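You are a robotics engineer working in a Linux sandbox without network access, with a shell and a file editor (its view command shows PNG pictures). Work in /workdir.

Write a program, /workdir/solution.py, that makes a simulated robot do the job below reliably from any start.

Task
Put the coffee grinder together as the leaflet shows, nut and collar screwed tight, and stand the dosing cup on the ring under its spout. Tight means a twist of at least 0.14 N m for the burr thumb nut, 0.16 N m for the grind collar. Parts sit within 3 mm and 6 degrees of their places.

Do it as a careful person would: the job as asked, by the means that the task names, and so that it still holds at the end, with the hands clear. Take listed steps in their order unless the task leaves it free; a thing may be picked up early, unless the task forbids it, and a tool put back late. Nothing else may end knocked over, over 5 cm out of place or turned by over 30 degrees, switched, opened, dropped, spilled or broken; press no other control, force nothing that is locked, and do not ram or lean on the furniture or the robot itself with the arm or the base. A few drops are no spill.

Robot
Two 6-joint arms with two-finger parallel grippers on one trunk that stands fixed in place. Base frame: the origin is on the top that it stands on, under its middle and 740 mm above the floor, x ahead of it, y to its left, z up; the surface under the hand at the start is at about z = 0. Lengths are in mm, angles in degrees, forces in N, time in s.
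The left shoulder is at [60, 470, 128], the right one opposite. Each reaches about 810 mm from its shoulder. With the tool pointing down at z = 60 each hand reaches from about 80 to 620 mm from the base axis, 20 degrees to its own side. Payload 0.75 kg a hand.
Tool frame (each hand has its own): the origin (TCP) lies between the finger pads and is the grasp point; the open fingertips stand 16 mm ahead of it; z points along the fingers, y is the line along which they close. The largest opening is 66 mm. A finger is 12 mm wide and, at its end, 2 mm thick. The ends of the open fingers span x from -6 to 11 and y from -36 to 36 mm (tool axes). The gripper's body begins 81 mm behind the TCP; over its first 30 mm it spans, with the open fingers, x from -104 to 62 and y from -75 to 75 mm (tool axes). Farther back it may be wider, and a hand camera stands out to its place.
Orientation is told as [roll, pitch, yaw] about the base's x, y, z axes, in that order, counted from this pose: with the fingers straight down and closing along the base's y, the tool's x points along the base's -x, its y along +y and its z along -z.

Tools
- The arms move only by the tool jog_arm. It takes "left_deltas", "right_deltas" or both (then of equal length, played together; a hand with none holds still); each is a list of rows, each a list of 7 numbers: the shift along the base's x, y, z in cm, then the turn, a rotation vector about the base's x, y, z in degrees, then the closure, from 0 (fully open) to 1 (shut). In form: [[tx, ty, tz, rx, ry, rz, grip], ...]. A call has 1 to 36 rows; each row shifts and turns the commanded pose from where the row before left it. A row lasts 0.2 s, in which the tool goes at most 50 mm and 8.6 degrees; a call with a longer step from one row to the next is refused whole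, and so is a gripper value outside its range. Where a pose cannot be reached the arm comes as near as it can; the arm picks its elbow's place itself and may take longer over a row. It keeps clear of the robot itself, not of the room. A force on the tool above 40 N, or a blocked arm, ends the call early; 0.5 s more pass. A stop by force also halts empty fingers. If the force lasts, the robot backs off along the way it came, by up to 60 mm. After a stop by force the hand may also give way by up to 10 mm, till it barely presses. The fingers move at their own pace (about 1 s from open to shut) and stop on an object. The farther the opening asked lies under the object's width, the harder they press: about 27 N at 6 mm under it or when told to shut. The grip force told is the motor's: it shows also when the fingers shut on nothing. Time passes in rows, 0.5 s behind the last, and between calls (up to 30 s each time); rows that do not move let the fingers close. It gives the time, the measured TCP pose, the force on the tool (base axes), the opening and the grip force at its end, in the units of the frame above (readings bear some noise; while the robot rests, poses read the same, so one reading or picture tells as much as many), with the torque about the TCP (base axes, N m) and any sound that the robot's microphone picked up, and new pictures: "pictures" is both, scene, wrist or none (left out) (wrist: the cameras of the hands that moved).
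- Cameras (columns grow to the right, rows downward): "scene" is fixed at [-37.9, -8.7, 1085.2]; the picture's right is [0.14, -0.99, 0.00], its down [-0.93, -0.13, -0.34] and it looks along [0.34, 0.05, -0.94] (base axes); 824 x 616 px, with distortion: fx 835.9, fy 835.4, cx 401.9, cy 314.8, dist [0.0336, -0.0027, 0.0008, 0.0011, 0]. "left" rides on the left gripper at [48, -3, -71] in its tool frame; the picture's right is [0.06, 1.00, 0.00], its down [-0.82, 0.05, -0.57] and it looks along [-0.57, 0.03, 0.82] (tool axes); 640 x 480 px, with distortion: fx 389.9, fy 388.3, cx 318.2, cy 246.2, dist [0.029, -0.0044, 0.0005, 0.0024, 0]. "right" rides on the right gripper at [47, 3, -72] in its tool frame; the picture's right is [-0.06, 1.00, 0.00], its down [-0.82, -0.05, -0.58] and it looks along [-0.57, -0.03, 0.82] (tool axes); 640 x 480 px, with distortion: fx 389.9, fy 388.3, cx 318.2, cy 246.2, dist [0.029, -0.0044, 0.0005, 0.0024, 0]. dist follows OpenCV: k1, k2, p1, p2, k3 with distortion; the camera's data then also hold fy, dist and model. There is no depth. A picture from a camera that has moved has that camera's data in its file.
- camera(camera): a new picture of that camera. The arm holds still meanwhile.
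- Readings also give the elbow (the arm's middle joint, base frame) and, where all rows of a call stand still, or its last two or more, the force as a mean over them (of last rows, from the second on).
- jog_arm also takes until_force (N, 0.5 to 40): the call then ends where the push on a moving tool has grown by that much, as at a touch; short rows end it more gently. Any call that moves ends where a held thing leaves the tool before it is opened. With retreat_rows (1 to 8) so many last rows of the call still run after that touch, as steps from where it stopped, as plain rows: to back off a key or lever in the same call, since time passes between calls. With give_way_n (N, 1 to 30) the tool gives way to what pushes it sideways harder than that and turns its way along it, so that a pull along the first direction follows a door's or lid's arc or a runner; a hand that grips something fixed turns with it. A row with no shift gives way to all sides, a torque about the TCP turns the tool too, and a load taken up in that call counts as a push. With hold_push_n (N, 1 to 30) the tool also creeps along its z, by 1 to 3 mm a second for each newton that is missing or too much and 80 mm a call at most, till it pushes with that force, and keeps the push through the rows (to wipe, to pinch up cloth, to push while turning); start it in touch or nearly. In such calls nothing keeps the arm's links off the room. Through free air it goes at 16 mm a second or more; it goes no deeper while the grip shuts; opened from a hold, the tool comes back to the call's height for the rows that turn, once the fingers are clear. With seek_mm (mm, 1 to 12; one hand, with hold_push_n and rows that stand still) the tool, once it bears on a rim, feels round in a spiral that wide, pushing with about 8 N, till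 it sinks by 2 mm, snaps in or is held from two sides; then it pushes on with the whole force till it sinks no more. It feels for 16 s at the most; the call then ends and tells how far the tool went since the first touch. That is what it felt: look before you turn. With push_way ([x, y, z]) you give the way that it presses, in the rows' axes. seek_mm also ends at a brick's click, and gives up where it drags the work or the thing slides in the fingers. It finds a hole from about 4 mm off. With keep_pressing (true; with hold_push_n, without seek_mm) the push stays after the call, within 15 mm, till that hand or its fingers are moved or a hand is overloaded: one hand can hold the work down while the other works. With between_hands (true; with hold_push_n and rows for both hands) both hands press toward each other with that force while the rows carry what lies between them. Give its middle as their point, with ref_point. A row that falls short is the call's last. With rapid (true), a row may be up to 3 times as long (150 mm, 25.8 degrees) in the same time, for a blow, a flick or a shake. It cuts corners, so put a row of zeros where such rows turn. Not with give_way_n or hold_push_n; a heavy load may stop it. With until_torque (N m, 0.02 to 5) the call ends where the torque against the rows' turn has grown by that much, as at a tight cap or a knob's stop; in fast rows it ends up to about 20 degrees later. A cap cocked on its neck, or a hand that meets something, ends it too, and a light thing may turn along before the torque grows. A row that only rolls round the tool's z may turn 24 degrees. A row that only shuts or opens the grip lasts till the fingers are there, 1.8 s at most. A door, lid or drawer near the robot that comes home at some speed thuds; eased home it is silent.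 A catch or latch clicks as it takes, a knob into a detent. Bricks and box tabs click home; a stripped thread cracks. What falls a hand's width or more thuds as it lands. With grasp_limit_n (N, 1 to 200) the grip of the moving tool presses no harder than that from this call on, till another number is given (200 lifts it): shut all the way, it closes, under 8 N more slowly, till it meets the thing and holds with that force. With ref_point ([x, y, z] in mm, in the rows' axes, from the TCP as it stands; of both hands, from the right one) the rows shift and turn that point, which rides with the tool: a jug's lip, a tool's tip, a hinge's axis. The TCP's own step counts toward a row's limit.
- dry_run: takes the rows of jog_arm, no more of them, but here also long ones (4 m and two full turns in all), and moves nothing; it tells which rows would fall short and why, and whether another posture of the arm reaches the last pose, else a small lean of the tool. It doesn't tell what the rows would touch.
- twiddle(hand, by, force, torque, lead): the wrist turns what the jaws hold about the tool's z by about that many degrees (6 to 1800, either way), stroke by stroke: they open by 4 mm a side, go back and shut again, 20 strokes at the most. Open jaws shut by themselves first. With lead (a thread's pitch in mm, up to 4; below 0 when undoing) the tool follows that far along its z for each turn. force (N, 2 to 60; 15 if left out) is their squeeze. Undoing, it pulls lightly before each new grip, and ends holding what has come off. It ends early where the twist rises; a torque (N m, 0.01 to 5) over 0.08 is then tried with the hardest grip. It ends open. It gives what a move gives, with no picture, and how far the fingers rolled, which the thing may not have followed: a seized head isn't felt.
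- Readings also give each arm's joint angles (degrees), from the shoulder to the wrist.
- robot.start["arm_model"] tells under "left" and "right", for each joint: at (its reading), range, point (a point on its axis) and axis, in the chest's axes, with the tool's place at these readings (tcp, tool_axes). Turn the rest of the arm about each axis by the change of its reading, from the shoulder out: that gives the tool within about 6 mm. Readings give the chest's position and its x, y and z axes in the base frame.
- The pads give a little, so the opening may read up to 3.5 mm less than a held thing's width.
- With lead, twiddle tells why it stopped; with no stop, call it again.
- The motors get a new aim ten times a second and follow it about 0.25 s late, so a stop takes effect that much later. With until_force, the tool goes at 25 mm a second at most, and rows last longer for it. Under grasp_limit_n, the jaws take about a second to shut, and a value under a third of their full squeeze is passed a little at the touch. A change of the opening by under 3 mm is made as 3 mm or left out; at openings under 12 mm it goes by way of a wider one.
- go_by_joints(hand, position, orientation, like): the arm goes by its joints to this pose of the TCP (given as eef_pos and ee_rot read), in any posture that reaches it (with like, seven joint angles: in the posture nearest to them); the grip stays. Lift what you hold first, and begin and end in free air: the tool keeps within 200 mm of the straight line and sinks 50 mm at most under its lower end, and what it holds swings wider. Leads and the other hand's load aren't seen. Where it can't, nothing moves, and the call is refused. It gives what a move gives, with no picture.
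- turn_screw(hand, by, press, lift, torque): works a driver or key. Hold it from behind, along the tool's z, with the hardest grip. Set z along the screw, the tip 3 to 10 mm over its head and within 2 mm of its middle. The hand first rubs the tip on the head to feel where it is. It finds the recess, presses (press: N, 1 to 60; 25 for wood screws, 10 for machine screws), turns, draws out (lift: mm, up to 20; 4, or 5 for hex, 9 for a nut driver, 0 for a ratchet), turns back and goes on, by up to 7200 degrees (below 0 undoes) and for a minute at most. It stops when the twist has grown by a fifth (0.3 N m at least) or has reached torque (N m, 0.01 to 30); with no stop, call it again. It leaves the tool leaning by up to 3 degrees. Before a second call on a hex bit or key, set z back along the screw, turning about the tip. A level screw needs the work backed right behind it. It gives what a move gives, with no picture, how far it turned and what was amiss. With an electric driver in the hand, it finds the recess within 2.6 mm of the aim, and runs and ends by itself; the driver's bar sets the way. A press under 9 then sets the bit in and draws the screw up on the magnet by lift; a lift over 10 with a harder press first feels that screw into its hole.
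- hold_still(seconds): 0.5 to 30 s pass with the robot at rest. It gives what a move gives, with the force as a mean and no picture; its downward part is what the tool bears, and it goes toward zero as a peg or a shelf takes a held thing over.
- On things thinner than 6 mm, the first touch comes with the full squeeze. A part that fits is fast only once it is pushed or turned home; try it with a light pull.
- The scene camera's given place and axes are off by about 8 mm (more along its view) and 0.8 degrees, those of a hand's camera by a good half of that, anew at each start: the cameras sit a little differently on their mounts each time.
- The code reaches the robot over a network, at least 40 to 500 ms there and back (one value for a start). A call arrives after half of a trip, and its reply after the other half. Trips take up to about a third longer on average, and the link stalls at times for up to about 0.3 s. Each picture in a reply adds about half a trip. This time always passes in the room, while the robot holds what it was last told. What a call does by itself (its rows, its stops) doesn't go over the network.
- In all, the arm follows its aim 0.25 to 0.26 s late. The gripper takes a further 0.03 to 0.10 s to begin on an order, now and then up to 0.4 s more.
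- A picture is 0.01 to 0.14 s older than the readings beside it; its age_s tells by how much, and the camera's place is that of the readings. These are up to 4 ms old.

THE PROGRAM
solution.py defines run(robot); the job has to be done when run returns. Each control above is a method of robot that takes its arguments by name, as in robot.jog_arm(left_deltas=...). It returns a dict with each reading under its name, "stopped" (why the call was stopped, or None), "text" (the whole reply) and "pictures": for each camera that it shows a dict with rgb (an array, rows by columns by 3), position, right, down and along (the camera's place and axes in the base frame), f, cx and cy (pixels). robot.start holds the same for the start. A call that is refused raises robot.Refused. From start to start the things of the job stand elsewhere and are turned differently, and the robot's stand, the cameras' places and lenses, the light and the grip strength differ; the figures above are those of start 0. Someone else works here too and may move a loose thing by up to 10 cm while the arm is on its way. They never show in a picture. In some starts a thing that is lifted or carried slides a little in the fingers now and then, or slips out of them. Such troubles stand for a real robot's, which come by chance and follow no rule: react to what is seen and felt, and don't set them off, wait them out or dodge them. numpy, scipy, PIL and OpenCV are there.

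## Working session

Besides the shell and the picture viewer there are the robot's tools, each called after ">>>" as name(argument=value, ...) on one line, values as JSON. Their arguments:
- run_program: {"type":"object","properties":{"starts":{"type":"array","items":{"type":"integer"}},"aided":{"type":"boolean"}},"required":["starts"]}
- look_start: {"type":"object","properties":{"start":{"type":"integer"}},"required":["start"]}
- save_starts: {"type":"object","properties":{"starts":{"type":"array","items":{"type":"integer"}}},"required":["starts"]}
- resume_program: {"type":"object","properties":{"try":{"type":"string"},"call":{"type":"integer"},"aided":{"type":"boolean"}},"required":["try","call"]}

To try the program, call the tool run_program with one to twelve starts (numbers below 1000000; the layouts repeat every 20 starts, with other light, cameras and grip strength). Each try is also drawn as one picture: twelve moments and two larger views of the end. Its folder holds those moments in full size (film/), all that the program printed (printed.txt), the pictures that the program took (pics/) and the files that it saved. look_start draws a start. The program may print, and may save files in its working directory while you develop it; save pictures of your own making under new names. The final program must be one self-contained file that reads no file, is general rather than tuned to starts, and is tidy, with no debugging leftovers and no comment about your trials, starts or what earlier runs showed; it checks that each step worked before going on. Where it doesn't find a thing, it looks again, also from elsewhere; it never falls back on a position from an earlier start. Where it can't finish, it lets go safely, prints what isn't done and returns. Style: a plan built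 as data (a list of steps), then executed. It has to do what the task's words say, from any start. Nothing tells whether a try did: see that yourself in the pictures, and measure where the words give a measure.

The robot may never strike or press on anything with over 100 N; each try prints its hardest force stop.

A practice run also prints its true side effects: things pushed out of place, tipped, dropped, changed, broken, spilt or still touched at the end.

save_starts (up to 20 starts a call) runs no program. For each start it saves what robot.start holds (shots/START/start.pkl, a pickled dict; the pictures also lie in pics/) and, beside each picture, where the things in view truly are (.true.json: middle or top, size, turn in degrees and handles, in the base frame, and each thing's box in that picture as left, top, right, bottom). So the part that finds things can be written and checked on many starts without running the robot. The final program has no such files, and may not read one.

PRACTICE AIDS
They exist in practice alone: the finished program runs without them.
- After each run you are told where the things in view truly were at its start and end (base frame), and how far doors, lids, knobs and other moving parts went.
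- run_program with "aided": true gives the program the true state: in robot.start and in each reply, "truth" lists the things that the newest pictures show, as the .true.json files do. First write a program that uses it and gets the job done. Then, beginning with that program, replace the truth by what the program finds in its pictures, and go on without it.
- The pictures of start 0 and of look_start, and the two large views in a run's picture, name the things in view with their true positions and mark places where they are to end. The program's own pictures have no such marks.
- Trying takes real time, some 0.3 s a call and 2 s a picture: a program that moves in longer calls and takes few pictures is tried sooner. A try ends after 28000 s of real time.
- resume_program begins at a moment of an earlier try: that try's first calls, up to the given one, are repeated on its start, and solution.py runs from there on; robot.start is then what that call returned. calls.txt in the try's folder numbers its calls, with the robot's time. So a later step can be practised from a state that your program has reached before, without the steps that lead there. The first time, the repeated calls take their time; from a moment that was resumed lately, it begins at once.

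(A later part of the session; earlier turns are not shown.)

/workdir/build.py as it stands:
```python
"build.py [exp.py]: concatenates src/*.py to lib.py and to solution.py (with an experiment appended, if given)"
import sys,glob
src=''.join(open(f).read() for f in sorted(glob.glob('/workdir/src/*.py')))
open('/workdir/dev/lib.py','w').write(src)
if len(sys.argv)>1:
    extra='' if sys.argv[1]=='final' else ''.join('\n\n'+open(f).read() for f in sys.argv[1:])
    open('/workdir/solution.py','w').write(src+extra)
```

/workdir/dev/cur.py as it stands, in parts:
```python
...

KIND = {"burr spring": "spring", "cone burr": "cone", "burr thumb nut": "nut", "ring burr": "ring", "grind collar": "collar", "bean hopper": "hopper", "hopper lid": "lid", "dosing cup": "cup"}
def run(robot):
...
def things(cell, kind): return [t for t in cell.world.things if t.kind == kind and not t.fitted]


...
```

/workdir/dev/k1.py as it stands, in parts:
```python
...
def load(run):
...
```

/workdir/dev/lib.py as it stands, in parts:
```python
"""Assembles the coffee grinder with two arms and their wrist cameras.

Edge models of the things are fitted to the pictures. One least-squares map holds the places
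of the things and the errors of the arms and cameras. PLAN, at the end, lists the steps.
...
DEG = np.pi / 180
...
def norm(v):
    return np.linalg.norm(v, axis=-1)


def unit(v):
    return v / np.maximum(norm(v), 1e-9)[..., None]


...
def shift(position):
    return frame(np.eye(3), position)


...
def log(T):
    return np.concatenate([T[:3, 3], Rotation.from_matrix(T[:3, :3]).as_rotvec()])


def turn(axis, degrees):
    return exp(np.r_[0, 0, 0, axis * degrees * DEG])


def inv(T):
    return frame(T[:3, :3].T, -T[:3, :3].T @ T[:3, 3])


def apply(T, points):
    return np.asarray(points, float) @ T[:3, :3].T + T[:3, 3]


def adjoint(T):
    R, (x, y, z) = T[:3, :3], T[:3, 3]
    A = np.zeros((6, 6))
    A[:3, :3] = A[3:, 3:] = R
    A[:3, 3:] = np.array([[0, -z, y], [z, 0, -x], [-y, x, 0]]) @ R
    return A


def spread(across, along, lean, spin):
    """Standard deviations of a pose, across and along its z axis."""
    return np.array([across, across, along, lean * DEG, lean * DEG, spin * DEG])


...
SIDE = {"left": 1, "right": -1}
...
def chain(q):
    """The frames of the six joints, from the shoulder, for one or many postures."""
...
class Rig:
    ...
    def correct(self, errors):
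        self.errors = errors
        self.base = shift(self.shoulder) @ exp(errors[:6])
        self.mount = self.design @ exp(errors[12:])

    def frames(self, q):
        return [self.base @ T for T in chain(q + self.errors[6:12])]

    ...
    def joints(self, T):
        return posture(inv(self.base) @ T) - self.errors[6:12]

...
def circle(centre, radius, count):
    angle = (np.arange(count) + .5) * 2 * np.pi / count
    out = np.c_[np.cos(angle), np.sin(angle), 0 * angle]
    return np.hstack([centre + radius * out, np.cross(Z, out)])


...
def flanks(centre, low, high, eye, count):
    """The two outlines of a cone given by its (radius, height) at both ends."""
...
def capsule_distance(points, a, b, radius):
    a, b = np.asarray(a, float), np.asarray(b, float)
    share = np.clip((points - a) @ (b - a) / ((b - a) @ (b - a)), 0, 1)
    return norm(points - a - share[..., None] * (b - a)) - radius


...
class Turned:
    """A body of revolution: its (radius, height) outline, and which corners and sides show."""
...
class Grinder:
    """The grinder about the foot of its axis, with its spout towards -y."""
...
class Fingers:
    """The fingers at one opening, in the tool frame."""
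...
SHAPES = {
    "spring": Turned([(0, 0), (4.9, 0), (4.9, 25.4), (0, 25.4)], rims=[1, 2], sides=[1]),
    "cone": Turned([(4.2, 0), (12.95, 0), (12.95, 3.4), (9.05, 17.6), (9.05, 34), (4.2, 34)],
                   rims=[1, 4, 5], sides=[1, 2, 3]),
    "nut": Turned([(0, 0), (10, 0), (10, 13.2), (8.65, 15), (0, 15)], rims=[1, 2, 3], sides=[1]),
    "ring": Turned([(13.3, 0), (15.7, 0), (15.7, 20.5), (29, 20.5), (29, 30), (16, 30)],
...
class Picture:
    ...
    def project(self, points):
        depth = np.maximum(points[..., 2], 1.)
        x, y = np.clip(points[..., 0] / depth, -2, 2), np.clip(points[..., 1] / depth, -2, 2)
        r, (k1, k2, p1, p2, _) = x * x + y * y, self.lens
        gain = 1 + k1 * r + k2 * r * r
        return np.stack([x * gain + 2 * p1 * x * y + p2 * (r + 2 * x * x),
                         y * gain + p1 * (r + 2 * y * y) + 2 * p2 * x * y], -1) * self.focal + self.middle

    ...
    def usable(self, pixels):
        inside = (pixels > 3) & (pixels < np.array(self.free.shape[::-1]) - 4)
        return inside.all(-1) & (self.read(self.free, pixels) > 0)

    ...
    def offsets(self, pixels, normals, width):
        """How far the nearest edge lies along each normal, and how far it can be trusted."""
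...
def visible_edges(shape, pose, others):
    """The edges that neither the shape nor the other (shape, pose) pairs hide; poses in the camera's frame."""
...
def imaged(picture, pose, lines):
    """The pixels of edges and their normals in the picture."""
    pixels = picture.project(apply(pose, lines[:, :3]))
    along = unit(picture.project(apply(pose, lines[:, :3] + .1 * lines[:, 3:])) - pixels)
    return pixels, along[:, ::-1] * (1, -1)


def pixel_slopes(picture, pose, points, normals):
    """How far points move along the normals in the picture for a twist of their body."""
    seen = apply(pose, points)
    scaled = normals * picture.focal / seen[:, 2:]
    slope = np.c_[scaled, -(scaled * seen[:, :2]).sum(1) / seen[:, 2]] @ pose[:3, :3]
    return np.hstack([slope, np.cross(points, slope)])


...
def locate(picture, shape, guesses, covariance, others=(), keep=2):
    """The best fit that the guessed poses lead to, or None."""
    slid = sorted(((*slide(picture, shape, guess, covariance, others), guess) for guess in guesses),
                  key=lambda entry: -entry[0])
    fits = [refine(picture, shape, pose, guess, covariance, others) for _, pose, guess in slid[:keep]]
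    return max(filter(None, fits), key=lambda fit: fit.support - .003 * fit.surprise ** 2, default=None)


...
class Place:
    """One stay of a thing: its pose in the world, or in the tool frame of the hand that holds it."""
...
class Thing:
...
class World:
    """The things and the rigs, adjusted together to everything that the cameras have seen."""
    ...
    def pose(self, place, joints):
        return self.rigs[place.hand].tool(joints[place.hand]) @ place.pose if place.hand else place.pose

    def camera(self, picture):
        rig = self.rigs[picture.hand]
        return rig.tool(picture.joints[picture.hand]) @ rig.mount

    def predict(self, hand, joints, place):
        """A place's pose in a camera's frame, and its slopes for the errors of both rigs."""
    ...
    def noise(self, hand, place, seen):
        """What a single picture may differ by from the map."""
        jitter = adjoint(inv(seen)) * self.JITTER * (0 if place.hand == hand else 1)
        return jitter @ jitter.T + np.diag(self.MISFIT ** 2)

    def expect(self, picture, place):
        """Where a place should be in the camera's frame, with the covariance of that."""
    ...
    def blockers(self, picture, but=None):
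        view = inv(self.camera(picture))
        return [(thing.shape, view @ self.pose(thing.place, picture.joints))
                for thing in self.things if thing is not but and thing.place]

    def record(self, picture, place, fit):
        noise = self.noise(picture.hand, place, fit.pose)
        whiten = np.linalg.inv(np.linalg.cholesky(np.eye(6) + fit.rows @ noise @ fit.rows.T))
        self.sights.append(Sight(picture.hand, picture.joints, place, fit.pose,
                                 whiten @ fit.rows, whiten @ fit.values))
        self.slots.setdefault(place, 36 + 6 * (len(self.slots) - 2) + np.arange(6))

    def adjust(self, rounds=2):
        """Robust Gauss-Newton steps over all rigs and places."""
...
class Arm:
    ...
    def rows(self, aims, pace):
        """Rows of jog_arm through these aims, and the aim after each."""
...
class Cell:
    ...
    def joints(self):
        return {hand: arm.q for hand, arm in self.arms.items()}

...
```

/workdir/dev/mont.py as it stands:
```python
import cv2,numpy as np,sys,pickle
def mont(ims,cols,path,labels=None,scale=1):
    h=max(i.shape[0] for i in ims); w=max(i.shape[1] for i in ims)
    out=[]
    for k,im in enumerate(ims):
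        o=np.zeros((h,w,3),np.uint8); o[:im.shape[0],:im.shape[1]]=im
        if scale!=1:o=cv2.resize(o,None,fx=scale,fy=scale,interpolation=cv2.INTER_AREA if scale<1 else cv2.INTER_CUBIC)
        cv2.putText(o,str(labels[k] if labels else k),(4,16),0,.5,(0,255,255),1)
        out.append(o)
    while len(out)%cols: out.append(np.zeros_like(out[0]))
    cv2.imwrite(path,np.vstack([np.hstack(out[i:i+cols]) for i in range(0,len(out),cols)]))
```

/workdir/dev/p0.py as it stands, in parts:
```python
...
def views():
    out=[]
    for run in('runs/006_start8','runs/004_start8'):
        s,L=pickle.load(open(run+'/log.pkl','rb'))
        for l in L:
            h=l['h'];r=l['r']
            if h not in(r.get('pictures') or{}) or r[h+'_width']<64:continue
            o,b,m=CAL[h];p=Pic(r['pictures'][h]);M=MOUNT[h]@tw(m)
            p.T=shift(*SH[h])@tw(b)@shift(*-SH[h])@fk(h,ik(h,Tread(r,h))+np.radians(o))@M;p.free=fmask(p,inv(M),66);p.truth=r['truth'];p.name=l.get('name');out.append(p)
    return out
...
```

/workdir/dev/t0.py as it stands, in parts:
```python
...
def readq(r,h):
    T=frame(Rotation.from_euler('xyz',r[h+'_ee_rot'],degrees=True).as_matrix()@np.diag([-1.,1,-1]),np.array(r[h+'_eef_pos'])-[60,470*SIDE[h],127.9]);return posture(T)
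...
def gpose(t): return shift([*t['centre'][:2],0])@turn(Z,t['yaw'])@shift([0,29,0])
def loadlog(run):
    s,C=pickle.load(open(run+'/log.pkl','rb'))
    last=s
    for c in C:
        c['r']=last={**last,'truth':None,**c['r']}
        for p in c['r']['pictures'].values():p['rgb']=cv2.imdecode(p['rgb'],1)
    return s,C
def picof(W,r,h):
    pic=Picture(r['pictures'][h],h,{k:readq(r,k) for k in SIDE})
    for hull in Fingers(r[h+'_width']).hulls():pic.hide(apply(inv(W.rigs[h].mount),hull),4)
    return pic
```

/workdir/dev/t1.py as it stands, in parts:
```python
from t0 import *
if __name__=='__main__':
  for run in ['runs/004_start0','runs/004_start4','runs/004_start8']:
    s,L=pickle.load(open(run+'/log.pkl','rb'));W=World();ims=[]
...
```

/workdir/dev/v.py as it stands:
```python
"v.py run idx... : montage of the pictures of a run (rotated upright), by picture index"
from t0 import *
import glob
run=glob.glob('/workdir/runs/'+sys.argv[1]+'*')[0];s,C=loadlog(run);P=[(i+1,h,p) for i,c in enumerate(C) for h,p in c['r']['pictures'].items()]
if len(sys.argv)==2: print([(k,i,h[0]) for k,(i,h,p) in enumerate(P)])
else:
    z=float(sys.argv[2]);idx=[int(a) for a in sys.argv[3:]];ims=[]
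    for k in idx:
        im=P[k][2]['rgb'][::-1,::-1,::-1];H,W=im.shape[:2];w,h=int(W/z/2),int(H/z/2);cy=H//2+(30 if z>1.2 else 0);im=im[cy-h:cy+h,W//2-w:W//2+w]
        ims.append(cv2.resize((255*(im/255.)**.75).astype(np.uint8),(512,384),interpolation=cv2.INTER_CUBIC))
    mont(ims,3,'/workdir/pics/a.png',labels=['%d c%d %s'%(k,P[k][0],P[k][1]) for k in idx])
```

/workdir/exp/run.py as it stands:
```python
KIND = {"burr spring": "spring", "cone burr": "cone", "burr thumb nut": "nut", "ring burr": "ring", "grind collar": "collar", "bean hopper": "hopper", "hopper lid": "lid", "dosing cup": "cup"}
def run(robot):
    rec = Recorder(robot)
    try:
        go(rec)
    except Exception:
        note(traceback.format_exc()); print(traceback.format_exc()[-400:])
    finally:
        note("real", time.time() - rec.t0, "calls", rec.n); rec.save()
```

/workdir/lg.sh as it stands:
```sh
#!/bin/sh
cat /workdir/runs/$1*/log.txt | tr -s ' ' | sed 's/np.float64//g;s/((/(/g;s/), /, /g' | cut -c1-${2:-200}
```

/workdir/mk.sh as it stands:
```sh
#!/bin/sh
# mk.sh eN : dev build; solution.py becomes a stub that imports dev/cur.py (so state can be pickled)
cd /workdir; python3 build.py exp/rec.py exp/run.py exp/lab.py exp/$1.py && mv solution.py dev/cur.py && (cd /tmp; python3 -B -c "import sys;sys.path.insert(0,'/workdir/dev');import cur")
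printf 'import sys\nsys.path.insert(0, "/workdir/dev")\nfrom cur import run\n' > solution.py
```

View /workdir/pics/a.png

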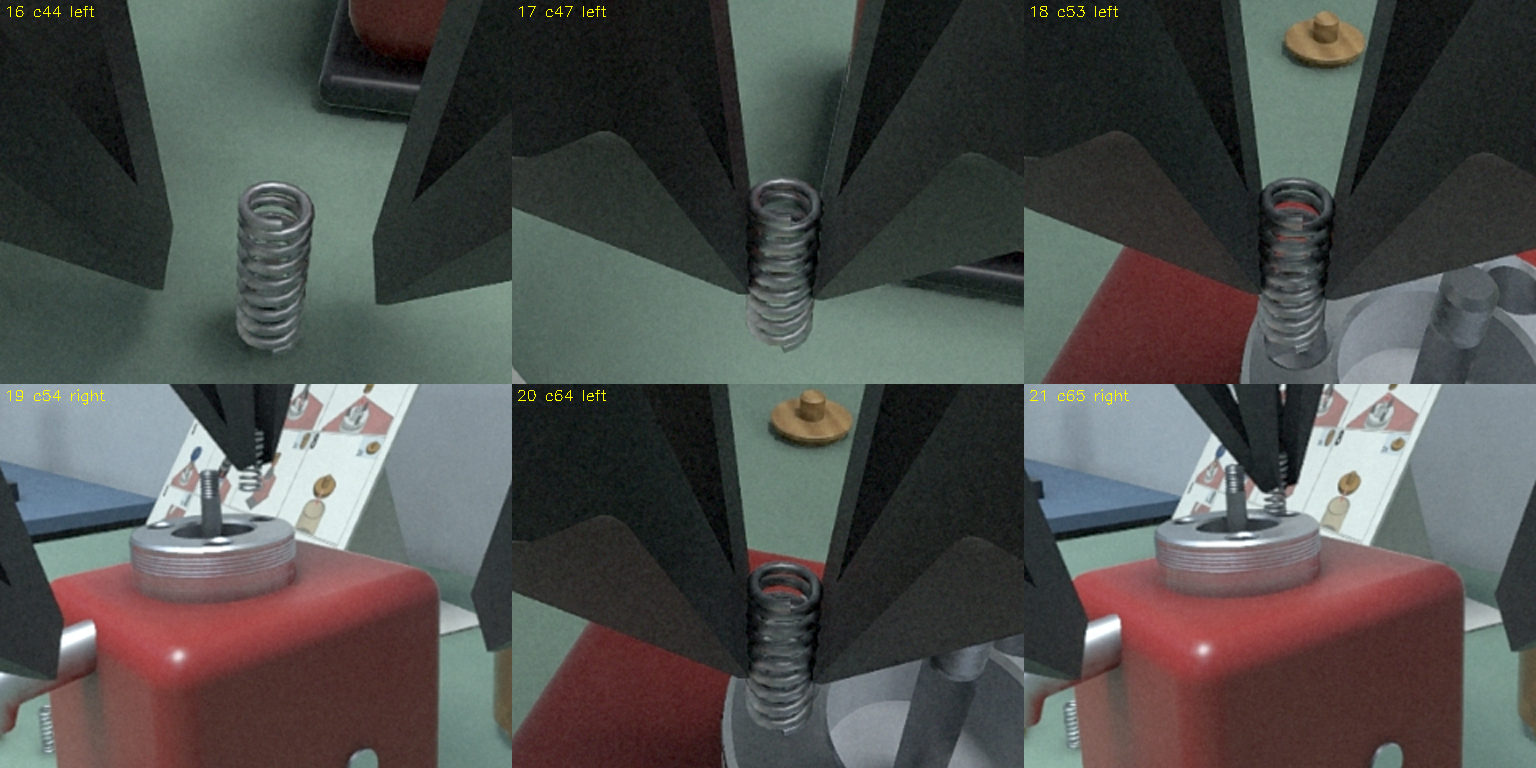

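```bash
cd /workdir; cat > dev/ba.py <<'E'
"joint refinement of shapes and arm model on recorded runs"
from t0 import *
import lib
KIND={"burr spring":"spring","cone burr":"cone","burr thumb nut":"nut","ring burr":"ring","grind collar":"collar","bean hopper":"hopper","hopper lid":"lid","dosing cup":"cup"}
def replies(run):
    s,L=pickle.load(open(run+'/log.pkl','rb'))
    if isinstance(L[0],dict) and 'kw' in L[0]: s,C=loadlog(run);R=[c['r'] for c in C]
    else: R=[l['r'] for l in L]
    return s,R
def collect(runs):
    W=World();G=None;places={};out=[];fp={h:Place(np.eye(4),spread(.02,.02,.02,.02),h) for h in SIDE}
    for run in runs:
        s,R=replies(run);prev={h:readq(s,h) for h in SIDE};way={h:np.zeros(6) for h in SIDE};n=0
        if G is None:G=Thing('grinder',Grinder(),Place(gpose([t for t in s['truth'] if t['name']=='coffee grinder'][0]),spread(.3,.05,.05,.3)))
        for r in R:
            for h in SIDE:
                q=readq(r,h);way[h]=np.where(abs(q-prev[h])>.4*DEG,np.sign(q-prev[h]),way[h]);prev[h]=q
            for h in SIDE:
                if h not in(r.get('pictures') or{}) or not r.get('truth'):continue
                if sum(sg.place is fp[h] for sg in W.sights)<4:
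                    pic=picof(W,r,h);pic.free[:]=1;seen,cov=W.expect(pic,fp[h]);F=Fingers(r[h+'_width'])
                    fit=locate(pic,F,[shift(d*Z)@seen for d in(-12,-6,0,6,12)],cov,keep=5);W.record(pic,fp[h],fit);W.adjust();out.append(('fingers',pic,fp[h],fit.pose,[],way[h],F));continue
                pic=picof(W,r,h);W.things=[G]
                for t in r['truth']:
                    if t['name'] in KIND and t['tilt']==0 and t['foot_top_z'][0]==0:
                        key=(t['name'],*t['centre'][:2]);k=KIND[t['name']]
                        W.things.append(places.setdefault(key,Thing(k,SHAPES[k],Place(shift([*t['centre'][:2],0]),spread(.3,.05,.05,.01)))))
                if any(t['name'] in KIND and t['foot_top_z'][0]>3 and t['foot_top_z'][0]<120 for t in r['truth']):continue
                for t in W.things:
                    seen,cov=W.expect(pic,t.place);c=apply(seen,t.shape.centre)
                    if c[2]<40 or norm(c)>(480 if t is G else 340) or not pic.usable(pic.project(c)):continue
                    others=W.blockers(pic,t);fit=locate(pic,t.shape,[shift(d*unit(c))@seen for d in((0,) if n>12 else(-14,0,14))],cov,others,keep=3)
                    if fit and fit.support>.5 and fit.count>35:W.record(pic,t.place,fit);W.adjust(1);out.append((t.kind,pic,t.place,fit.pose,others,way[h],None));n+=t is G
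                pic.__dict__.pop('ridges',None)
    W.adjust(3)
    for o in out:o[1].__dict__.pop('tone',None);o[1].__dict__.pop('ridges',None)
    return W,out
if __name__=='__main__':
    for name,runs in(('8',['runs/004_start8','runs/006_start8']),('0',['runs/004_start0','runs/010_start0']),('4',['runs/004_start4'])):
        W,out=collect(runs);pickle.dump((W,out),open(f'/tmp/ba{name}.pkl','wb'))
        chi={}
        for sg,o in zip(W.sights,out):
            seen=W.predict(sg.hand,sg.joints,sg.place)[0];m=sg.values-sg.rows@log(inv(sg.pose)@seen);chi.setdefault(o[0],[]).append(m@m)
        print(name,{k:(len(v),round(float(np.median(v)),1)) for k,v in chi.items()})
        for h in SIDE:e=W.rigs[h].errors;print(h,e[:3],e[3:12]/DEG,e[12:15],e[15:]/DEG)
E
time python3 dev/ba.py
```

```text
8 {'fingers': (8, 2.2), 'grinder': (68, 5.7), 'cup': (19, 12.8), 'spring': (20, 24.3), 'ring': (6, 12.8), 'lid': (13, 31.6), 'nut': (13, 10.1), 'collar': (7, 11.7), 'hopper': (9, 7.3), 'cone': (7, 16.9)}
left [ 9.98 -2.58  2.42] [ 0.68  0.59 -0.47 -0.84 -0.54 -0.04  4.02  2.99  2.42] [-4.96 -5.55 -3.63] [-0.   -0.14 -0.18]
right [-3.92  0.19  1.34] [-0.09 -0.12  0.24  0.43  0.33 -0.08 -1.87 -1.26 -3.6 ] [-1.05  0.53 -8.98] [ 0.02 -0.05  0.21]
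0 {'fingers': (8, 3.2), 'grinder': (81, 3.5), 'collar': (2, 21.0), 'spring': (24, 23.2), 'cone': (5, 23.2), 'ring': (2, 2.5), 'hopper': (7, 5.1), 'nut': (4, 25.2)}
left [0.56 0.16 3.83] [ 0.48  0.2   0.1   0.17 -0.14 -0.13 -0.55  0.55 -0.86] [2.14 4.54 6.89] [ 0.2  -0.02 -0.39]
right [-0.52 -3.8   2.78] [-0.08  0.11 -0.13 -0.23  0.22 -0.25  1.68 -0.15 -0.38] [ 1.97  4.82 -1.83] [0.38 0.01 0.36]
4 {'fingers': (8, 2.7), 'grinder': (58, 2.4), 'cone': (1, 68.1), 'cup': (2, 25.2), 'spring': (1, 17.5)}
left [-8.61 -2.44  2.71] [ 0.51  0.39 -0.34 -0.61 -0.16 -0.48  3.01 -2.11  1.79] [ 2.61 -0.94 12.69] [0.58 0.29 0.06]
right [-0.81 -7.7   2.31] [ 0.36 -0.47 -0.74 -1.31  0.76 -0.18  6.49  0.1   0.58] [-0.52  1.72  0.13] [ 0.4  -0.25 -0.35]
real	0m50.007s
user	0m56.847s
sys	0m1.612s
```

```bash
cd /workdir; cat > dev/ba2.py <<'E'
from ba import *
import copy
class PG(Grinder):
    def __init__(s,g):
        s.g=g;s.plate=Box([0,g['py'],g['ph']/2],[g['px'],g['pl'],g['ph']/2],2);s.body=Box([0,g['cy'],(g['top']+8)/2],[g['bx'],g['by'],(g['top']-8)/2],g['rad']);sz=g['sz']
        s.seat=Turned([(0,120),(g['sr'],120),(g['sr'],sz-g['c1']),(g['sr']-g['c1'],sz),(g['br']+g['c2'],sz),(g['br'],sz-g['c2']),(g['br'],g['fz']),(g['hr'],g['fz']),(g['hr'],g['tz']-.7),(g['tt'],g['tz']),(0,g['tz'])],[2,3,4,5,6,9],[])
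        s.POCKETS=[apply(turn(Z,a),g['pc']*X) for a in(90,210,330)]
    def edges(s,eye):
        g=s.g;L=[p.edges(eye) for p in(s.plate,s.body,s.seat)]+[circle(np.array([0,g['ry'],g['ph']]),g['rr']+k*g['rw'],40) for k in(-1,1)]
        for p in s.POCKETS:L+=[circle(p+z*Z,r,16) for r,z in((g['pr']+g['c3'],g['sz']),(g['pr'],g['sz']-g['c3']),(g['pr'],g['pz']))]
        return np.vstack(L+flanks(0*Z,(g['hr'],138),(g['hr'],168),eye,10))
    def distance(s,P):
        z=P[...,2];g=s.g;seat=s.seat.distance(P)
        for p in s.POCKETS:seat=np.maximum(seat,np.minimum(np.minimum(g['pr']+np.maximum(z-g['sz']+g['c3'],0)-norm(P[...,:2]-p[:2]),z-g['pz']),7))
        return np.min([s.plate.distance(P),s.body.distance(P),seat]+[capsule_distance(P,a,b,10.5) for a,b in zip(s.SPOUT,s.SPOUT[1:])],0)
def tp(prof,rims,sides): return lambda g:Turned(eval(prof,dict(g)),rims,sides)
class PF(Fingers):
    def __init__(s,g,w): s.opening=w;s.g=g;s.TIP=g['z']
    def corners(s,side,d):
        g=s.g;x=(g['xa']-g['k1']*d,g['xb']+g['k2']*d);y=(s.opening/2+g['dw']+g['k0']*d,s.opening/2+g['th']+g['k3']*d)
        return np.array([(x[i],side*y[j],s.TIP-d) for i,j in((0,0),(1,0),(1,1),(0,1))])
MODEL={
'grinder':(PG,dict(py=-29,ph=9.6,px=62,pl=107,cy=9.8,top=127.6,bx=58,by=65,rad=12.5,sz=148,sr=32,c1=1.1,c2=1.2,br=16.4,fz=128,hr=3.9,tz=170,tt=3.2,pc=24,ry=-94,rr=29.6,rw=1.3,pr=5.25,c3=1.1,pz=134)),
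'fingers':(PF,dict(xa=-1.09,xb=8.77,z=15.6,k1=.363,k0=.102,k2=.201,k3=.438,th=1.86,dw=0)),
'spring':(tp('[(0,b),(R,b),(R,h),(0,h)]',[1,2],[1]),dict(R=4.9,h=25.4,b=0)),
'cone':(tp('[(k,0),(R,0),(R,z0),(r,z1),(r,h),(k,h)]',[1,4,5],[1,2,3]),dict(R=12.95,z0=3.4,r=9.05,z1=17.6,k=4.2,h=34)),
'nut':(tp('[(0,b),(R,b),(R,z1),(r2,h),(0,h)]',[1,2,3],[1]),dict(R=10,z1=13.2,r2=8.65,h=15,b=0)),
'ring':(tp('[(h0,0),(r,0),(r,z1),(R,z1),(R,h),(k,h)]',[0,1,3,4,5],[1,3]),dict(R=29,r=15.7,z1=20.5,k=16,h0=13.3,h=30)),
'collar':(tp('[(32.5,b),(R,b),(R,z1),(r,z1),(r,h),(k,h),(k,z2),(32.5,z2-1)]',[1,2,3,4,5,6],[1,3]),dict(R=36.3,z1=36,r=28.9,k=21.7,z2=34,h=52,b=0)),
'hopper':(tp('[(15,0),(r,0),(r,z1),(R,z1),(R,h),(k,h),(k,z1+3)]',[1,3,4,5],[1,3]),dict(R=29,r=20.7,z1=11.7,k=25.9,h=68)),
'lid':(tp('[(0,0),(r,0),(r,z1),(R,z1),(R,z2),(k,z2),(k,z3),(k2,h),(0,h)]',[1,3,4,5,6,7],[1,3,5]),dict(R=29,r=25,z1=5,z2=10,k=9,z3=26,k2=7.5,h=28)),
'cup':(tp('[(0,b),(r,b),(R,h),(k,h),(k-2,2),(0,2)]',[1,2,3],[1]),dict(R=27,r=27,k=26.2,h=58,b=0))}
class Idx:
    def __init__(s,sh):s.sh=sh;s.centre,s.radius,s.distance=sh.centre,sh.radius,sh.distance
    def edges(s,eye):L=s.sh.edges(eye);return np.c_[L,np.arange(len(L))]
def grav(q):
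    F=chain(q);P=[f[:3,3] for f in F];pts=[(P[1]+P[2])/2,(P[2]+P[3])/2,apply(F[5],[-10,0,-120])]
    return np.array([sum(np.cross(p-P[j],[0,0,-8.8])@F[j][:3,JOINT_AXES[j]]/1000 for p,d in zip(pts,(2,4,6)) if j<d) for j in range(6)])
def extras(W,pic,place,way,slopes,use):
    h=pic.hand;q=pic.joints[h];S=slopes[:,W.slots[h][6:12]];c=[]
    if 'sag' in use:c.append((S*grav(q)*DEG)[:,1:5])
    if 'back' in use:c.append(S*way*DEG)
    if 'gain' in use:c.append(S*(q-np.array([0,0,90,0,80,0])*DEG)*DEG)
    if 'len' in use:
        F=W.rigs[h].frames(q);A=-adjoint(inv(place.pose))[:,:3]*(place.hand is None);c.append(A@np.c_[F[1][:3,2],F[2][:3,2],F[5][:3,2]])
    return np.hstack(c) if c else np.zeros((6,0))
def solve(data,G,use,free,iters=4,width=.9):
    keys=[(k,n) for k in free for n in G[k]];col={kn:i for i,kn in enumerate(keys)};off=len(keys);ne=sum(dict(sag=4,back=6,gain=6,len=3)[u] for u in use);base=[]
    for W,out in data:base.append(off);off+=36+6*(len(W.slots)-2)+2*ne
    E=[np.zeros(2*ne) for _ in data]
    for it in range(iters):
        H=np.zeros((off,off));b=np.zeros(off);chi={};res={};H[range(len(keys)),range(len(keys))]+=[1/.7**2 if n[0]!='k' or k!='fingers' else 1/.05**2 for k,n in keys]
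        SH={k:(MODEL[k][0](G[k]),[MODEL[k][0]({**G[k],n:G[k][n]+1e-3}) for n in G[k]] if k in free else []) for k in G if k!='fingers'}
        for (W,out),o0,e in zip(data,base,E):
            places=list(W.slots)[2:];n=36+6*len(places);w=np.concatenate([Rig.SIGMA]*2+[p.sigma for p in places]+[np.full(2*ne,1.)])**-2.
            dep=np.concatenate([r.errors for r in W.rigs.values()]+[log(inv(p.expected)@p.pose) for p in places]+[e]);ii=o0+np.arange(n+2*ne);H[ii,ii]+=w;b[ii]-=w*dep
            for i,(k,pic,place,T,others,way,F) in enumerate(out):
                sh,pert=SH[k] if F is None else (PF(G[k],F.opening),[PF({**G[k],n_:G[k][n_]+1e-3},F.opening) for n_ in G[k]] if k in free else [])
                L=visible_edges(Idx(sh),T,others);L=L[pic.usable(imaged(pic,T,L[:,:6])[0])];idx=L[:,6].astype(int);L=L[:,:6];uv,nn=imaged(pic,T,L)
                if len(L)<12:continue
                r,tr=pic.offsets(uv,nn,width);eye=inv(T)[:3,3];n0=len(sh.edges(eye));Js=[]
                for p in pert:
                    L2=p.edges(eye);Js.append(((pic.project(apply(T,L2[idx,:3]))-uv)*nn).sum(1)/1e-3 if len(L2)==n0 else 0*r)
                Js=np.array(Js).reshape(len(pert),len(r)).T;Js[abs(Js)>200]=0
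                Jp=pixel_slopes(pic,T,L[:,:3],nn);sw=np.sqrt(tr/(.4**2*(1+len(L)/40)));A=np.c_[Jp,Js]*sw[:,None];y=r*sw;res.setdefault(k,[]).append(np.c_[r,tr])
                Q,Rr=np.linalg.qr(A);y=Q.T@y;seen,sl=W.predict(pic.hand,pic.joints,place);N=W.noise(pic.hand,place,T);Xe=extras(W,pic,place,way,sl,use);hi=list(SIDE).index(pic.hand)*ne+np.arange(ne)
                d=log(inv(T)@seen)+Xe@e[hi];m=y-Rr[:,:6]@d;C=np.eye(len(y))+Rr[:,:6]@N@Rr[:,:6].T;wh=np.linalg.inv(np.linalg.cholesky(C))
                out[i]=(k,pic,place,T@exp(d+N@Rr[:,:6].T@np.linalg.solve(C,m)),others,way,F)
                J=wh@np.c_[Rr[:,:6]@np.c_[sl,np.eye(6),Xe],Rr[:,6:]];m=wh@m;ix=np.r_[o0+np.arange(36),o0+W.slots[place],o0+n+hi,[col[k,n_] for n_ in G[k]] if k in free else []].astype(int)
                t=1/np.sqrt(1+m@m/12);H[np.ix_(ix,ix)]+=t*J.T@J;b[ix]+=t*J.T@m;chi.setdefault(k,[]).append(m@m)
        x=np.linalg.solve(H,b)
        for (k,n_),d in zip(keys,x):G[k][n_]+=float(d)
        for (W,out),o0,e in zip(data,base,E):
            for h,r in W.rigs.items():r.correct(r.errors+x[o0+W.slots[h]])
            for p in list(W.slots)[2:]:p.pose=p.pose@exp(x[o0+W.slots[p]])
            e+=x[o0+36+6*(len(W.slots)-2):][:2*ne]
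    print(use,{k:round(float(np.median(v)),1) for k,v in chi.items()},'all',round(np.mean(np.log(np.concatenate(list(chi.values())))),3))
    if ne:
        for e in E:print('   ',e[:ne],e[ne:])
    return G
if __name__=='__main__':
    data=[pickle.load(open(f'/tmp/ba{n}.pkl','rb')) for n in '804'];G={k:dict(v[1]) for k,v in MODEL.items()}
    solve(data,G,[],list(G),5,1.3);solve(data,G,[],list(G),4);solve(data,G,['sag'],list(G),6)
    for k in G:print(k,{n:round(v,2) for n,v in G[k].items()})
    solve(data,G,['sag','back'],[],3);solve(data,G,['sag','len'],list(G),3);solve(data,G,['sag','gain'],[],3)
    solve(data,G,['sag'],list(G),3)
    for W,_ in data:
        for h in SIDE:e=W.rigs[h].errors;print(h,e[:3],e[3:12]/DEG,e[12:15],e[15:]/DEG)
        for o in _:o[1].__dict__.pop('tone',None)
    pickle.dump((data,G),open('/tmp/ba2.pkl','wb'))
E
time python3 dev/ba2.py
```

```text
[] {'fingers': 2.7, 'grinder': 24.6, 'cup': 25.8, 'spring': 22.4, 'ring': 15.0, 'lid': 23.9, 'nut': 13.4, 'collar': 21.8, 'hopper': 12.9, 'cone': 10.5} all 2.897
[] {'fingers': 2.7, 'grinder': 21.1, 'cup': 22.4, 'spring': 18.7, 'ring': 17.8, 'lid': 19.6, 'nut': 9.9, 'collar': 18.1, 'hopper': 12.0, 'cone': 10.3} all 2.808
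['sag'] {'fingers': 2.8, 'grinder': 20.8, 'cup': 21.9, 'spring': 16.6, 'ring': 18.9, 'lid': 18.5, 'nut': 10.6, 'collar': 19.1, 'hopper': 12.1, 'cone': 10.7} all 2.787
    [-0.01 -0.03  0.53  0.35] [ 0.   -0.04  0.13  0.23]
    [0.01 0.03 0.2  0.03] [-0.01  0.05 -0.05  0.2 ]
    [-0.    0.07  0.28  0.1 ] [0.   0.13 0.08 0.1 ]
grinder {'py': -28.55, 'ph': 9.46, 'px': 61.08, 'pl': 106.25, 'cy': 9.8, 'top': 126.07, 'bx': 57.65, 'by': 64.49, 'rad': 12.16, 'sz': 145.1, 'sr': 31.92, 'c1': 0.01, 'c2': 0.06, 'br': 16.56, 'fz': 125.94, 'hr': 3.83, 'tz': 168.01, 'tt': 3.85, 'pc': 24.0, 'ry': -93.24, 'rr': 29.4, 'rw': 1.46, 'pr': 5.19, 'c3': -0.04, 'pz': 132.28}
fingers {'xa': -1.57, 'xb': 8.2, 'z': 16.52, 'k1': 0.37, 'k0': 0.1, 'k2': 0.2, 'k3': 0.44, 'th': 2.04, 'dw': -0.08}
spring {'R': 4.37, 'h': 19.89, 'b': -0.78}
cone {'R': 12.5, 'z0': 4.02, 'r': 8.83, 'z1': 17.57, 'k': 3.91, 'h': 33.37}
nut {'R': 9.95, 'z1': 12.78, 'r2': 8.57, 'h': 14.51, 'b': 0.09}
ring {'R': 28.67, 'r': 15.99, 'z1': 19.34, 'k': 15.78, 'h0': 12.59, 'h': 28.67}
collar {'R': 36.07, 'z1': 34.49, 'r': 28.74, 'k': 21.63, 'z2': 32.6, 'h': 50.62, 'b': -0.92}
hopper {'R': 28.76, 'r': 20.8, 'z1': 11.2, 'k': 25.71, 'h': 67.03}
lid {'R': 29.0, 'r': 25.18, 'z1': 6.47, 'z2': 9.26, 'k': 8.84, 'z3': 24.89, 'k2': 7.0, 'h': 27.15}
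cup {'R': 26.18, 'r': 27.24, 'k': 26.08, 'h': 56.73, 'b': -0.45}
['sag', 'back'] {'fingers': 1.6, 'grinder': 1.8, 'cup': 11.4, 'spring': 9.3, 'ring': 4.7, 'lid': 5.9, 'nut': 5.5, 'collar': 5.8, 'hopper': 3.1, 'cone': 3.8} all 1.1
    [-0.01 -0.04  0.53  0.33  0.01 -0.01  0.01  0.02 -0.01  0.03] [ 0.01 -0.03  0.16  0.23  0.    0.01  0.    0.    0.01 -0.01]
    [ 0.    0.03  0.22  0.03 -0.   -0.    0.    0.01 -0.01  0.03] [-0.01  0.09 -0.08  0.18  0.01  0.02  0.01 -0.01  0.01  0.03]
    [-0.    0.06  0.36  0.17  0.01  0.01  0.    0.02  0.01  0.01] [-0.01  0.14  0.08  0.07  0.01  0.01 -0.    0.02 -0.01  0.  ]
['sag', 'len'] {'fingers': 2.9, 'grinder': 20.7, 'cup': 21.5, 'spring': 15.9, 'ring': 15.7, 'lid': 18.7, 'nut': 9.4, 'collar': 17.7, 'hopper': 12.3, 'cone': 10.4} all 2.783
    [-0.01 -0.01  0.64  0.44  0.58  0.34  0.71] [ 0.01 -0.05  0.07  0.18 -0.58  0.18 -0.97]
    [0.01 0.05 0.29 0.06 0.44 0.45 0.21] [-0.01  0.05 -0.07  0.23 -0.01  0.56 -0.4 ]
    [0.01 0.02 0.39 0.3  0.28 0.77 0.61] [ 0.    0.15  0.19  0.14  0.07 -0.14 -0.  ]
['sag', 'gain'] {'fingers': 1.7, 'grinder': 2.0, 'cup': 12.0, 'spring': 8.5, 'ring': 3.8, 'lid': 6.2, 'nut': 4.1, 'collar': 5.5, 'hopper': 2.8, 'cone': 3.5} all 1.116
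    [ 0.1  -0.1   0.42  0.39  0.07 -0.65  0.07 -0.02 -0.04  0.03] [ 0.03 -0.01  0.15  0.35 -0.07 -0.1   0.07 -0.1   0.09 -0.04]
    [ 0.06  0.02  0.24  0.1  -0.02 -0.32  0.06 -0.01 -0.    0.03] [ 0.08 -0.01 -0.46  0.11  0.05 -0.51  0.06 -0.34 -0.07  0.01]
    [ 0.05 -0.1   0.74  0.11  0.16 -0.18  0.13  0.27 -0.06  0.03] [ 0.07 -0.1   0.06  0.03 -0.19 -0.57  0.09 -0.12 -0.12 -0.03]
['sag'] {'fingers': 3.0, 'grinder': 20.5, 'cup': 21.9, 'spring': 17.1, 'ring': 16.4, 'lid': 18.6, 'nut': 9.0, 'collar': 19.4, 'hopper': 12.1, 'cone': 10.3} all 2.778
    [-0.01 -0.03  0.52  0.35] [ 0.   -0.04  0.14  0.23]
    [0.01 0.03 0.22 0.02] [-0.02  0.06 -0.05  0.19]
    [-0.    0.07  0.29  0.1 ] [0.   0.13 0.08 0.08]
left [10.04 -3.11 -0.71] [-0.05  0.15 -0.47 -0.83  0.12  0.03  4.02  3.06  2.32] [-4.92 -6.05 -1.97] [-0.09 -0.17 -0.14]
right [-4.2   1.25 -0.19] [ 0.07 -0.36  0.22  0.39  0.49  0.1  -1.85 -1.25 -3.6 ] [-1.07  0.17 -7.58] [-0.02 -0.01  0.21]
left [ 1.31  0.19 -1.12] [-0.33 -0.09  0.07  0.12  0.32 -0.36 -0.5   0.76 -0.93] [2.02 4.36 8.35] [ 0.24  0.02 -0.36]
right [-1.93 -2.77 -0.67] [ 0.14  0.05 -0.18 -0.33  0.4  -0.71  1.65 -0.06 -0.39] [ 2.06  4.45 -0.23] [ 0.37 -0.02  0.34]
left [-7.92 -2.72 -1.08] [ 0.01  0.38 -0.36 -0.65 -0.01 -0.78  2.99 -1.95  1.82] [ 2.49 -1.24 14.14] [0.55 0.34 0.08]
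right [-1.51 -7.43 -0.97] [ 0.69 -0.42 -0.75 -1.33  0.88 -0.81  6.38  0.2   0.61] [-0.44  1.4   1.57] [ 0.36 -0.28 -0.36]
real	4m41.770s
user	8m25.288s
sys	0m1.447s
```

```bash
cd /workdir
cat > /tmp/a.py <<'E'
import sys;sys.path.insert(0,'/workdir/dev')
from ba2 import *
for s in range(3):
    D=pickle.load(open(f'runs/007_start{s}/D.pkl','rb'))
    A=np.array([d[1:] for d in D]);mv=(A[:,3]-A[:,0])/DEG;lag=(A[:,2]-A[:,3])/DEG;g=np.array([grav(q) for q in A[:,3]])
    for j in(1,2,4):
        m=abs(mv[:,j])>.5;sg=np.sign(mv[m,j]);t=g[m,j];Xm=np.c_[sg*0+1,t,sg,sg*abs(t)];c=np.linalg.lstsq(Xm,lag[m,j],rcond=None)[0];print(s,j,c,(lag[m,j]-Xm@c).std().round(2),t.min().round(1),t.max().round(1))
E
python3 /tmp/a.py
```

```text
0 1 [-0.25 -0.14  0.59  0.06] 0.23 2.4 8.3
0 2 [-2.73  0.56 -0.32  0.18] 0.33 3.7 4.3
0 4 [ 0.06 -0.41  0.27 -0.01] 0.24 0.1 0.4
1 1 [-0.28 -0.13  0.51  0.08] 0.18 2.4 8.2
1 2 [-1.6   0.28  0.29  0.01] 0.29 3.7 4.4
1 4 [ 0.08 -0.44  0.17  0.14] 0.21 0.1 0.4
2 1 [ 0.24 -0.23  0.52  0.07] 0.19 2.4 8.3
2 2 [ 1.61 -0.45  0.86 -0.11] 0.35 3.7 4.3
2 4 [-0.11  0.08  0.13  0.49] 0.26 0.1 0.4
```

```bash
cd /workdir; cat > /tmp/a.py <<'E'
import sys;sys.path.insert(0,'/workdir/dev')
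from ba2 import *
for s in range(3):
    D=pickle.load(open(f'runs/007_start{s}/D.pkl','rb'));_,C=pickle.load(open(f'runs/007_start{s}/log.pkl','rb'))
    C=[c for c in C if c['name']=='jog_arm'];rows=[]
    for h,q0,qg,aim,q in D:
        c=[c for c in C if abs(readq(c['r'],h)-q).max()<1e-9 and h+'_deltas' in c['kw']][0];r=c['r']
        F=chain(q);p=F[5][:3,3];f=np.array(r[h+'_force']);t=np.array(r[h+'_ft_torque'])
        tau=np.array([F[j][:3,JOINT_AXES[j]]@(np.cross(p-F[j][:3,3],f)/1000+t) for j in range(6)]);rows.append(np.r_[(aim-q)/DEG,tau,grav(q)])
    A=np.array(rows)
    for j in range(6):
        Xm=np.c_[A[:,6+j],A[:,12+j],np.ones(len(A))];c=np.linalg.lstsq(Xm,A[:,j],rcond=None)[0];print(s,j,c,'res',(A[:,j]-Xm@c).std().round(2),'of',A[:,j].std().round(2),'tau std',A[:,6+j].std().round(2))
E
python3 /tmp/a.py
```

```text
0 0 [-0.34  0.   -0.02] res 0.21 of 0.24 tau std 0.34
0 1 [-0.26 -0.03 -0.8 ] res 0.9 of 0.96 tau std 1.29
0 2 [-0.16  0.66 -3.12] res 0.36 of 0.56 tau std 2.59
0 3 [-0.2  -0.41  0.  ] res 0.22 of 0.22 tau std 0.18
0 4 [ 0.01 -0.96  0.25] res 0.35 of 0.36 tau std 1.59
0 5 [ -3.64 -11.01  -0.04] res 0.3 of 0.32 tau std 0.03
1 0 [-0.36  0.   -0.04] res 0.19 of 0.22 tau std 0.34
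1 1 [-0.31 -0.04 -0.71] res 0.9 of 0.97 tau std 1.12
1 2 [-0.16  0.62 -3.03] res 0.28 of 0.47 tau std 2.28
1 3 [-0.15 -0.89  0.03] res 0.21 of 0.24 tau std 0.17
1 4 [ 0.03 -0.96  0.25] res 0.3 of 0.31 tau std 1.47
1 5 [-3.8  -8.25 -0.04] res 0.24 of 0.27 tau std 0.03
2 0 [-0.22  0.    0.03] res 0.19 of 0.2 tau std 0.32
2 1 [-0.22 -0.14 -0.22] res 0.9 of 0.97 tau std 1.24
2 2 [-0.15 -0.75  2.9 ] res 0.38 of 0.54 tau std 2.47
2 3 [-0.15 -0.8  -0.02] res 0.2 of 0.23 tau std 0.18
2 4 [ 0.01 -0.85  0.18] res 0.37 of 0.37 tau std 1.52
2 5 [-1.57 -4.02  0.02] res 0.25 of 0.26 tau std 0.03
```

```bash
cd /workdir; sed -i 's/p=F\[5\]\[:3,3\]/p=F[4][:3,3]/; s/\/1000+t)/\/1000+t*(j>2))/' /tmp/a.py; python3 /tmp/a.py | head -12
```

```text
0 0 [-0.42  0.   -0.01] res 0.22 of 0.24 tau std 0.26
0 1 [-0.61 -0.11 -0.1 ] res 0.32 of 0.96 tau std 1.48
0 2 [-0.34  0.4  -2.01] res 0.36 of 0.56 tau std 1.23
0 3 [-2.28 -0.19 -0.01] res 0.18 of 0.22 tau std 0.06
0 4 [-0.97 -0.46  0.06] res 0.25 of 0.36 tau std 0.27
0 5 [ -3.64 -11.01  -0.04] res 0.3 of 0.32 tau std 0.03
1 0 [-0.51  0.   -0.03] res 0.18 of 0.22 tau std 0.25
1 1 [-0.63 -0.11 -0.05] res 0.25 of 0.97 tau std 1.48
1 2 [-0.34  0.31 -1.66] res 0.29 of 0.47 tau std 1.04
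1 3 [-2.13 -0.65  0.02] res 0.16 of 0.24 tau std 0.07
1 4 [-0.89 -0.35  0.05] res 0.22 of 0.31 tau std 0.23
1 5 [-3.8  -8.25 -0.04] res 0.24 of 0.27 tau std 0.03
```

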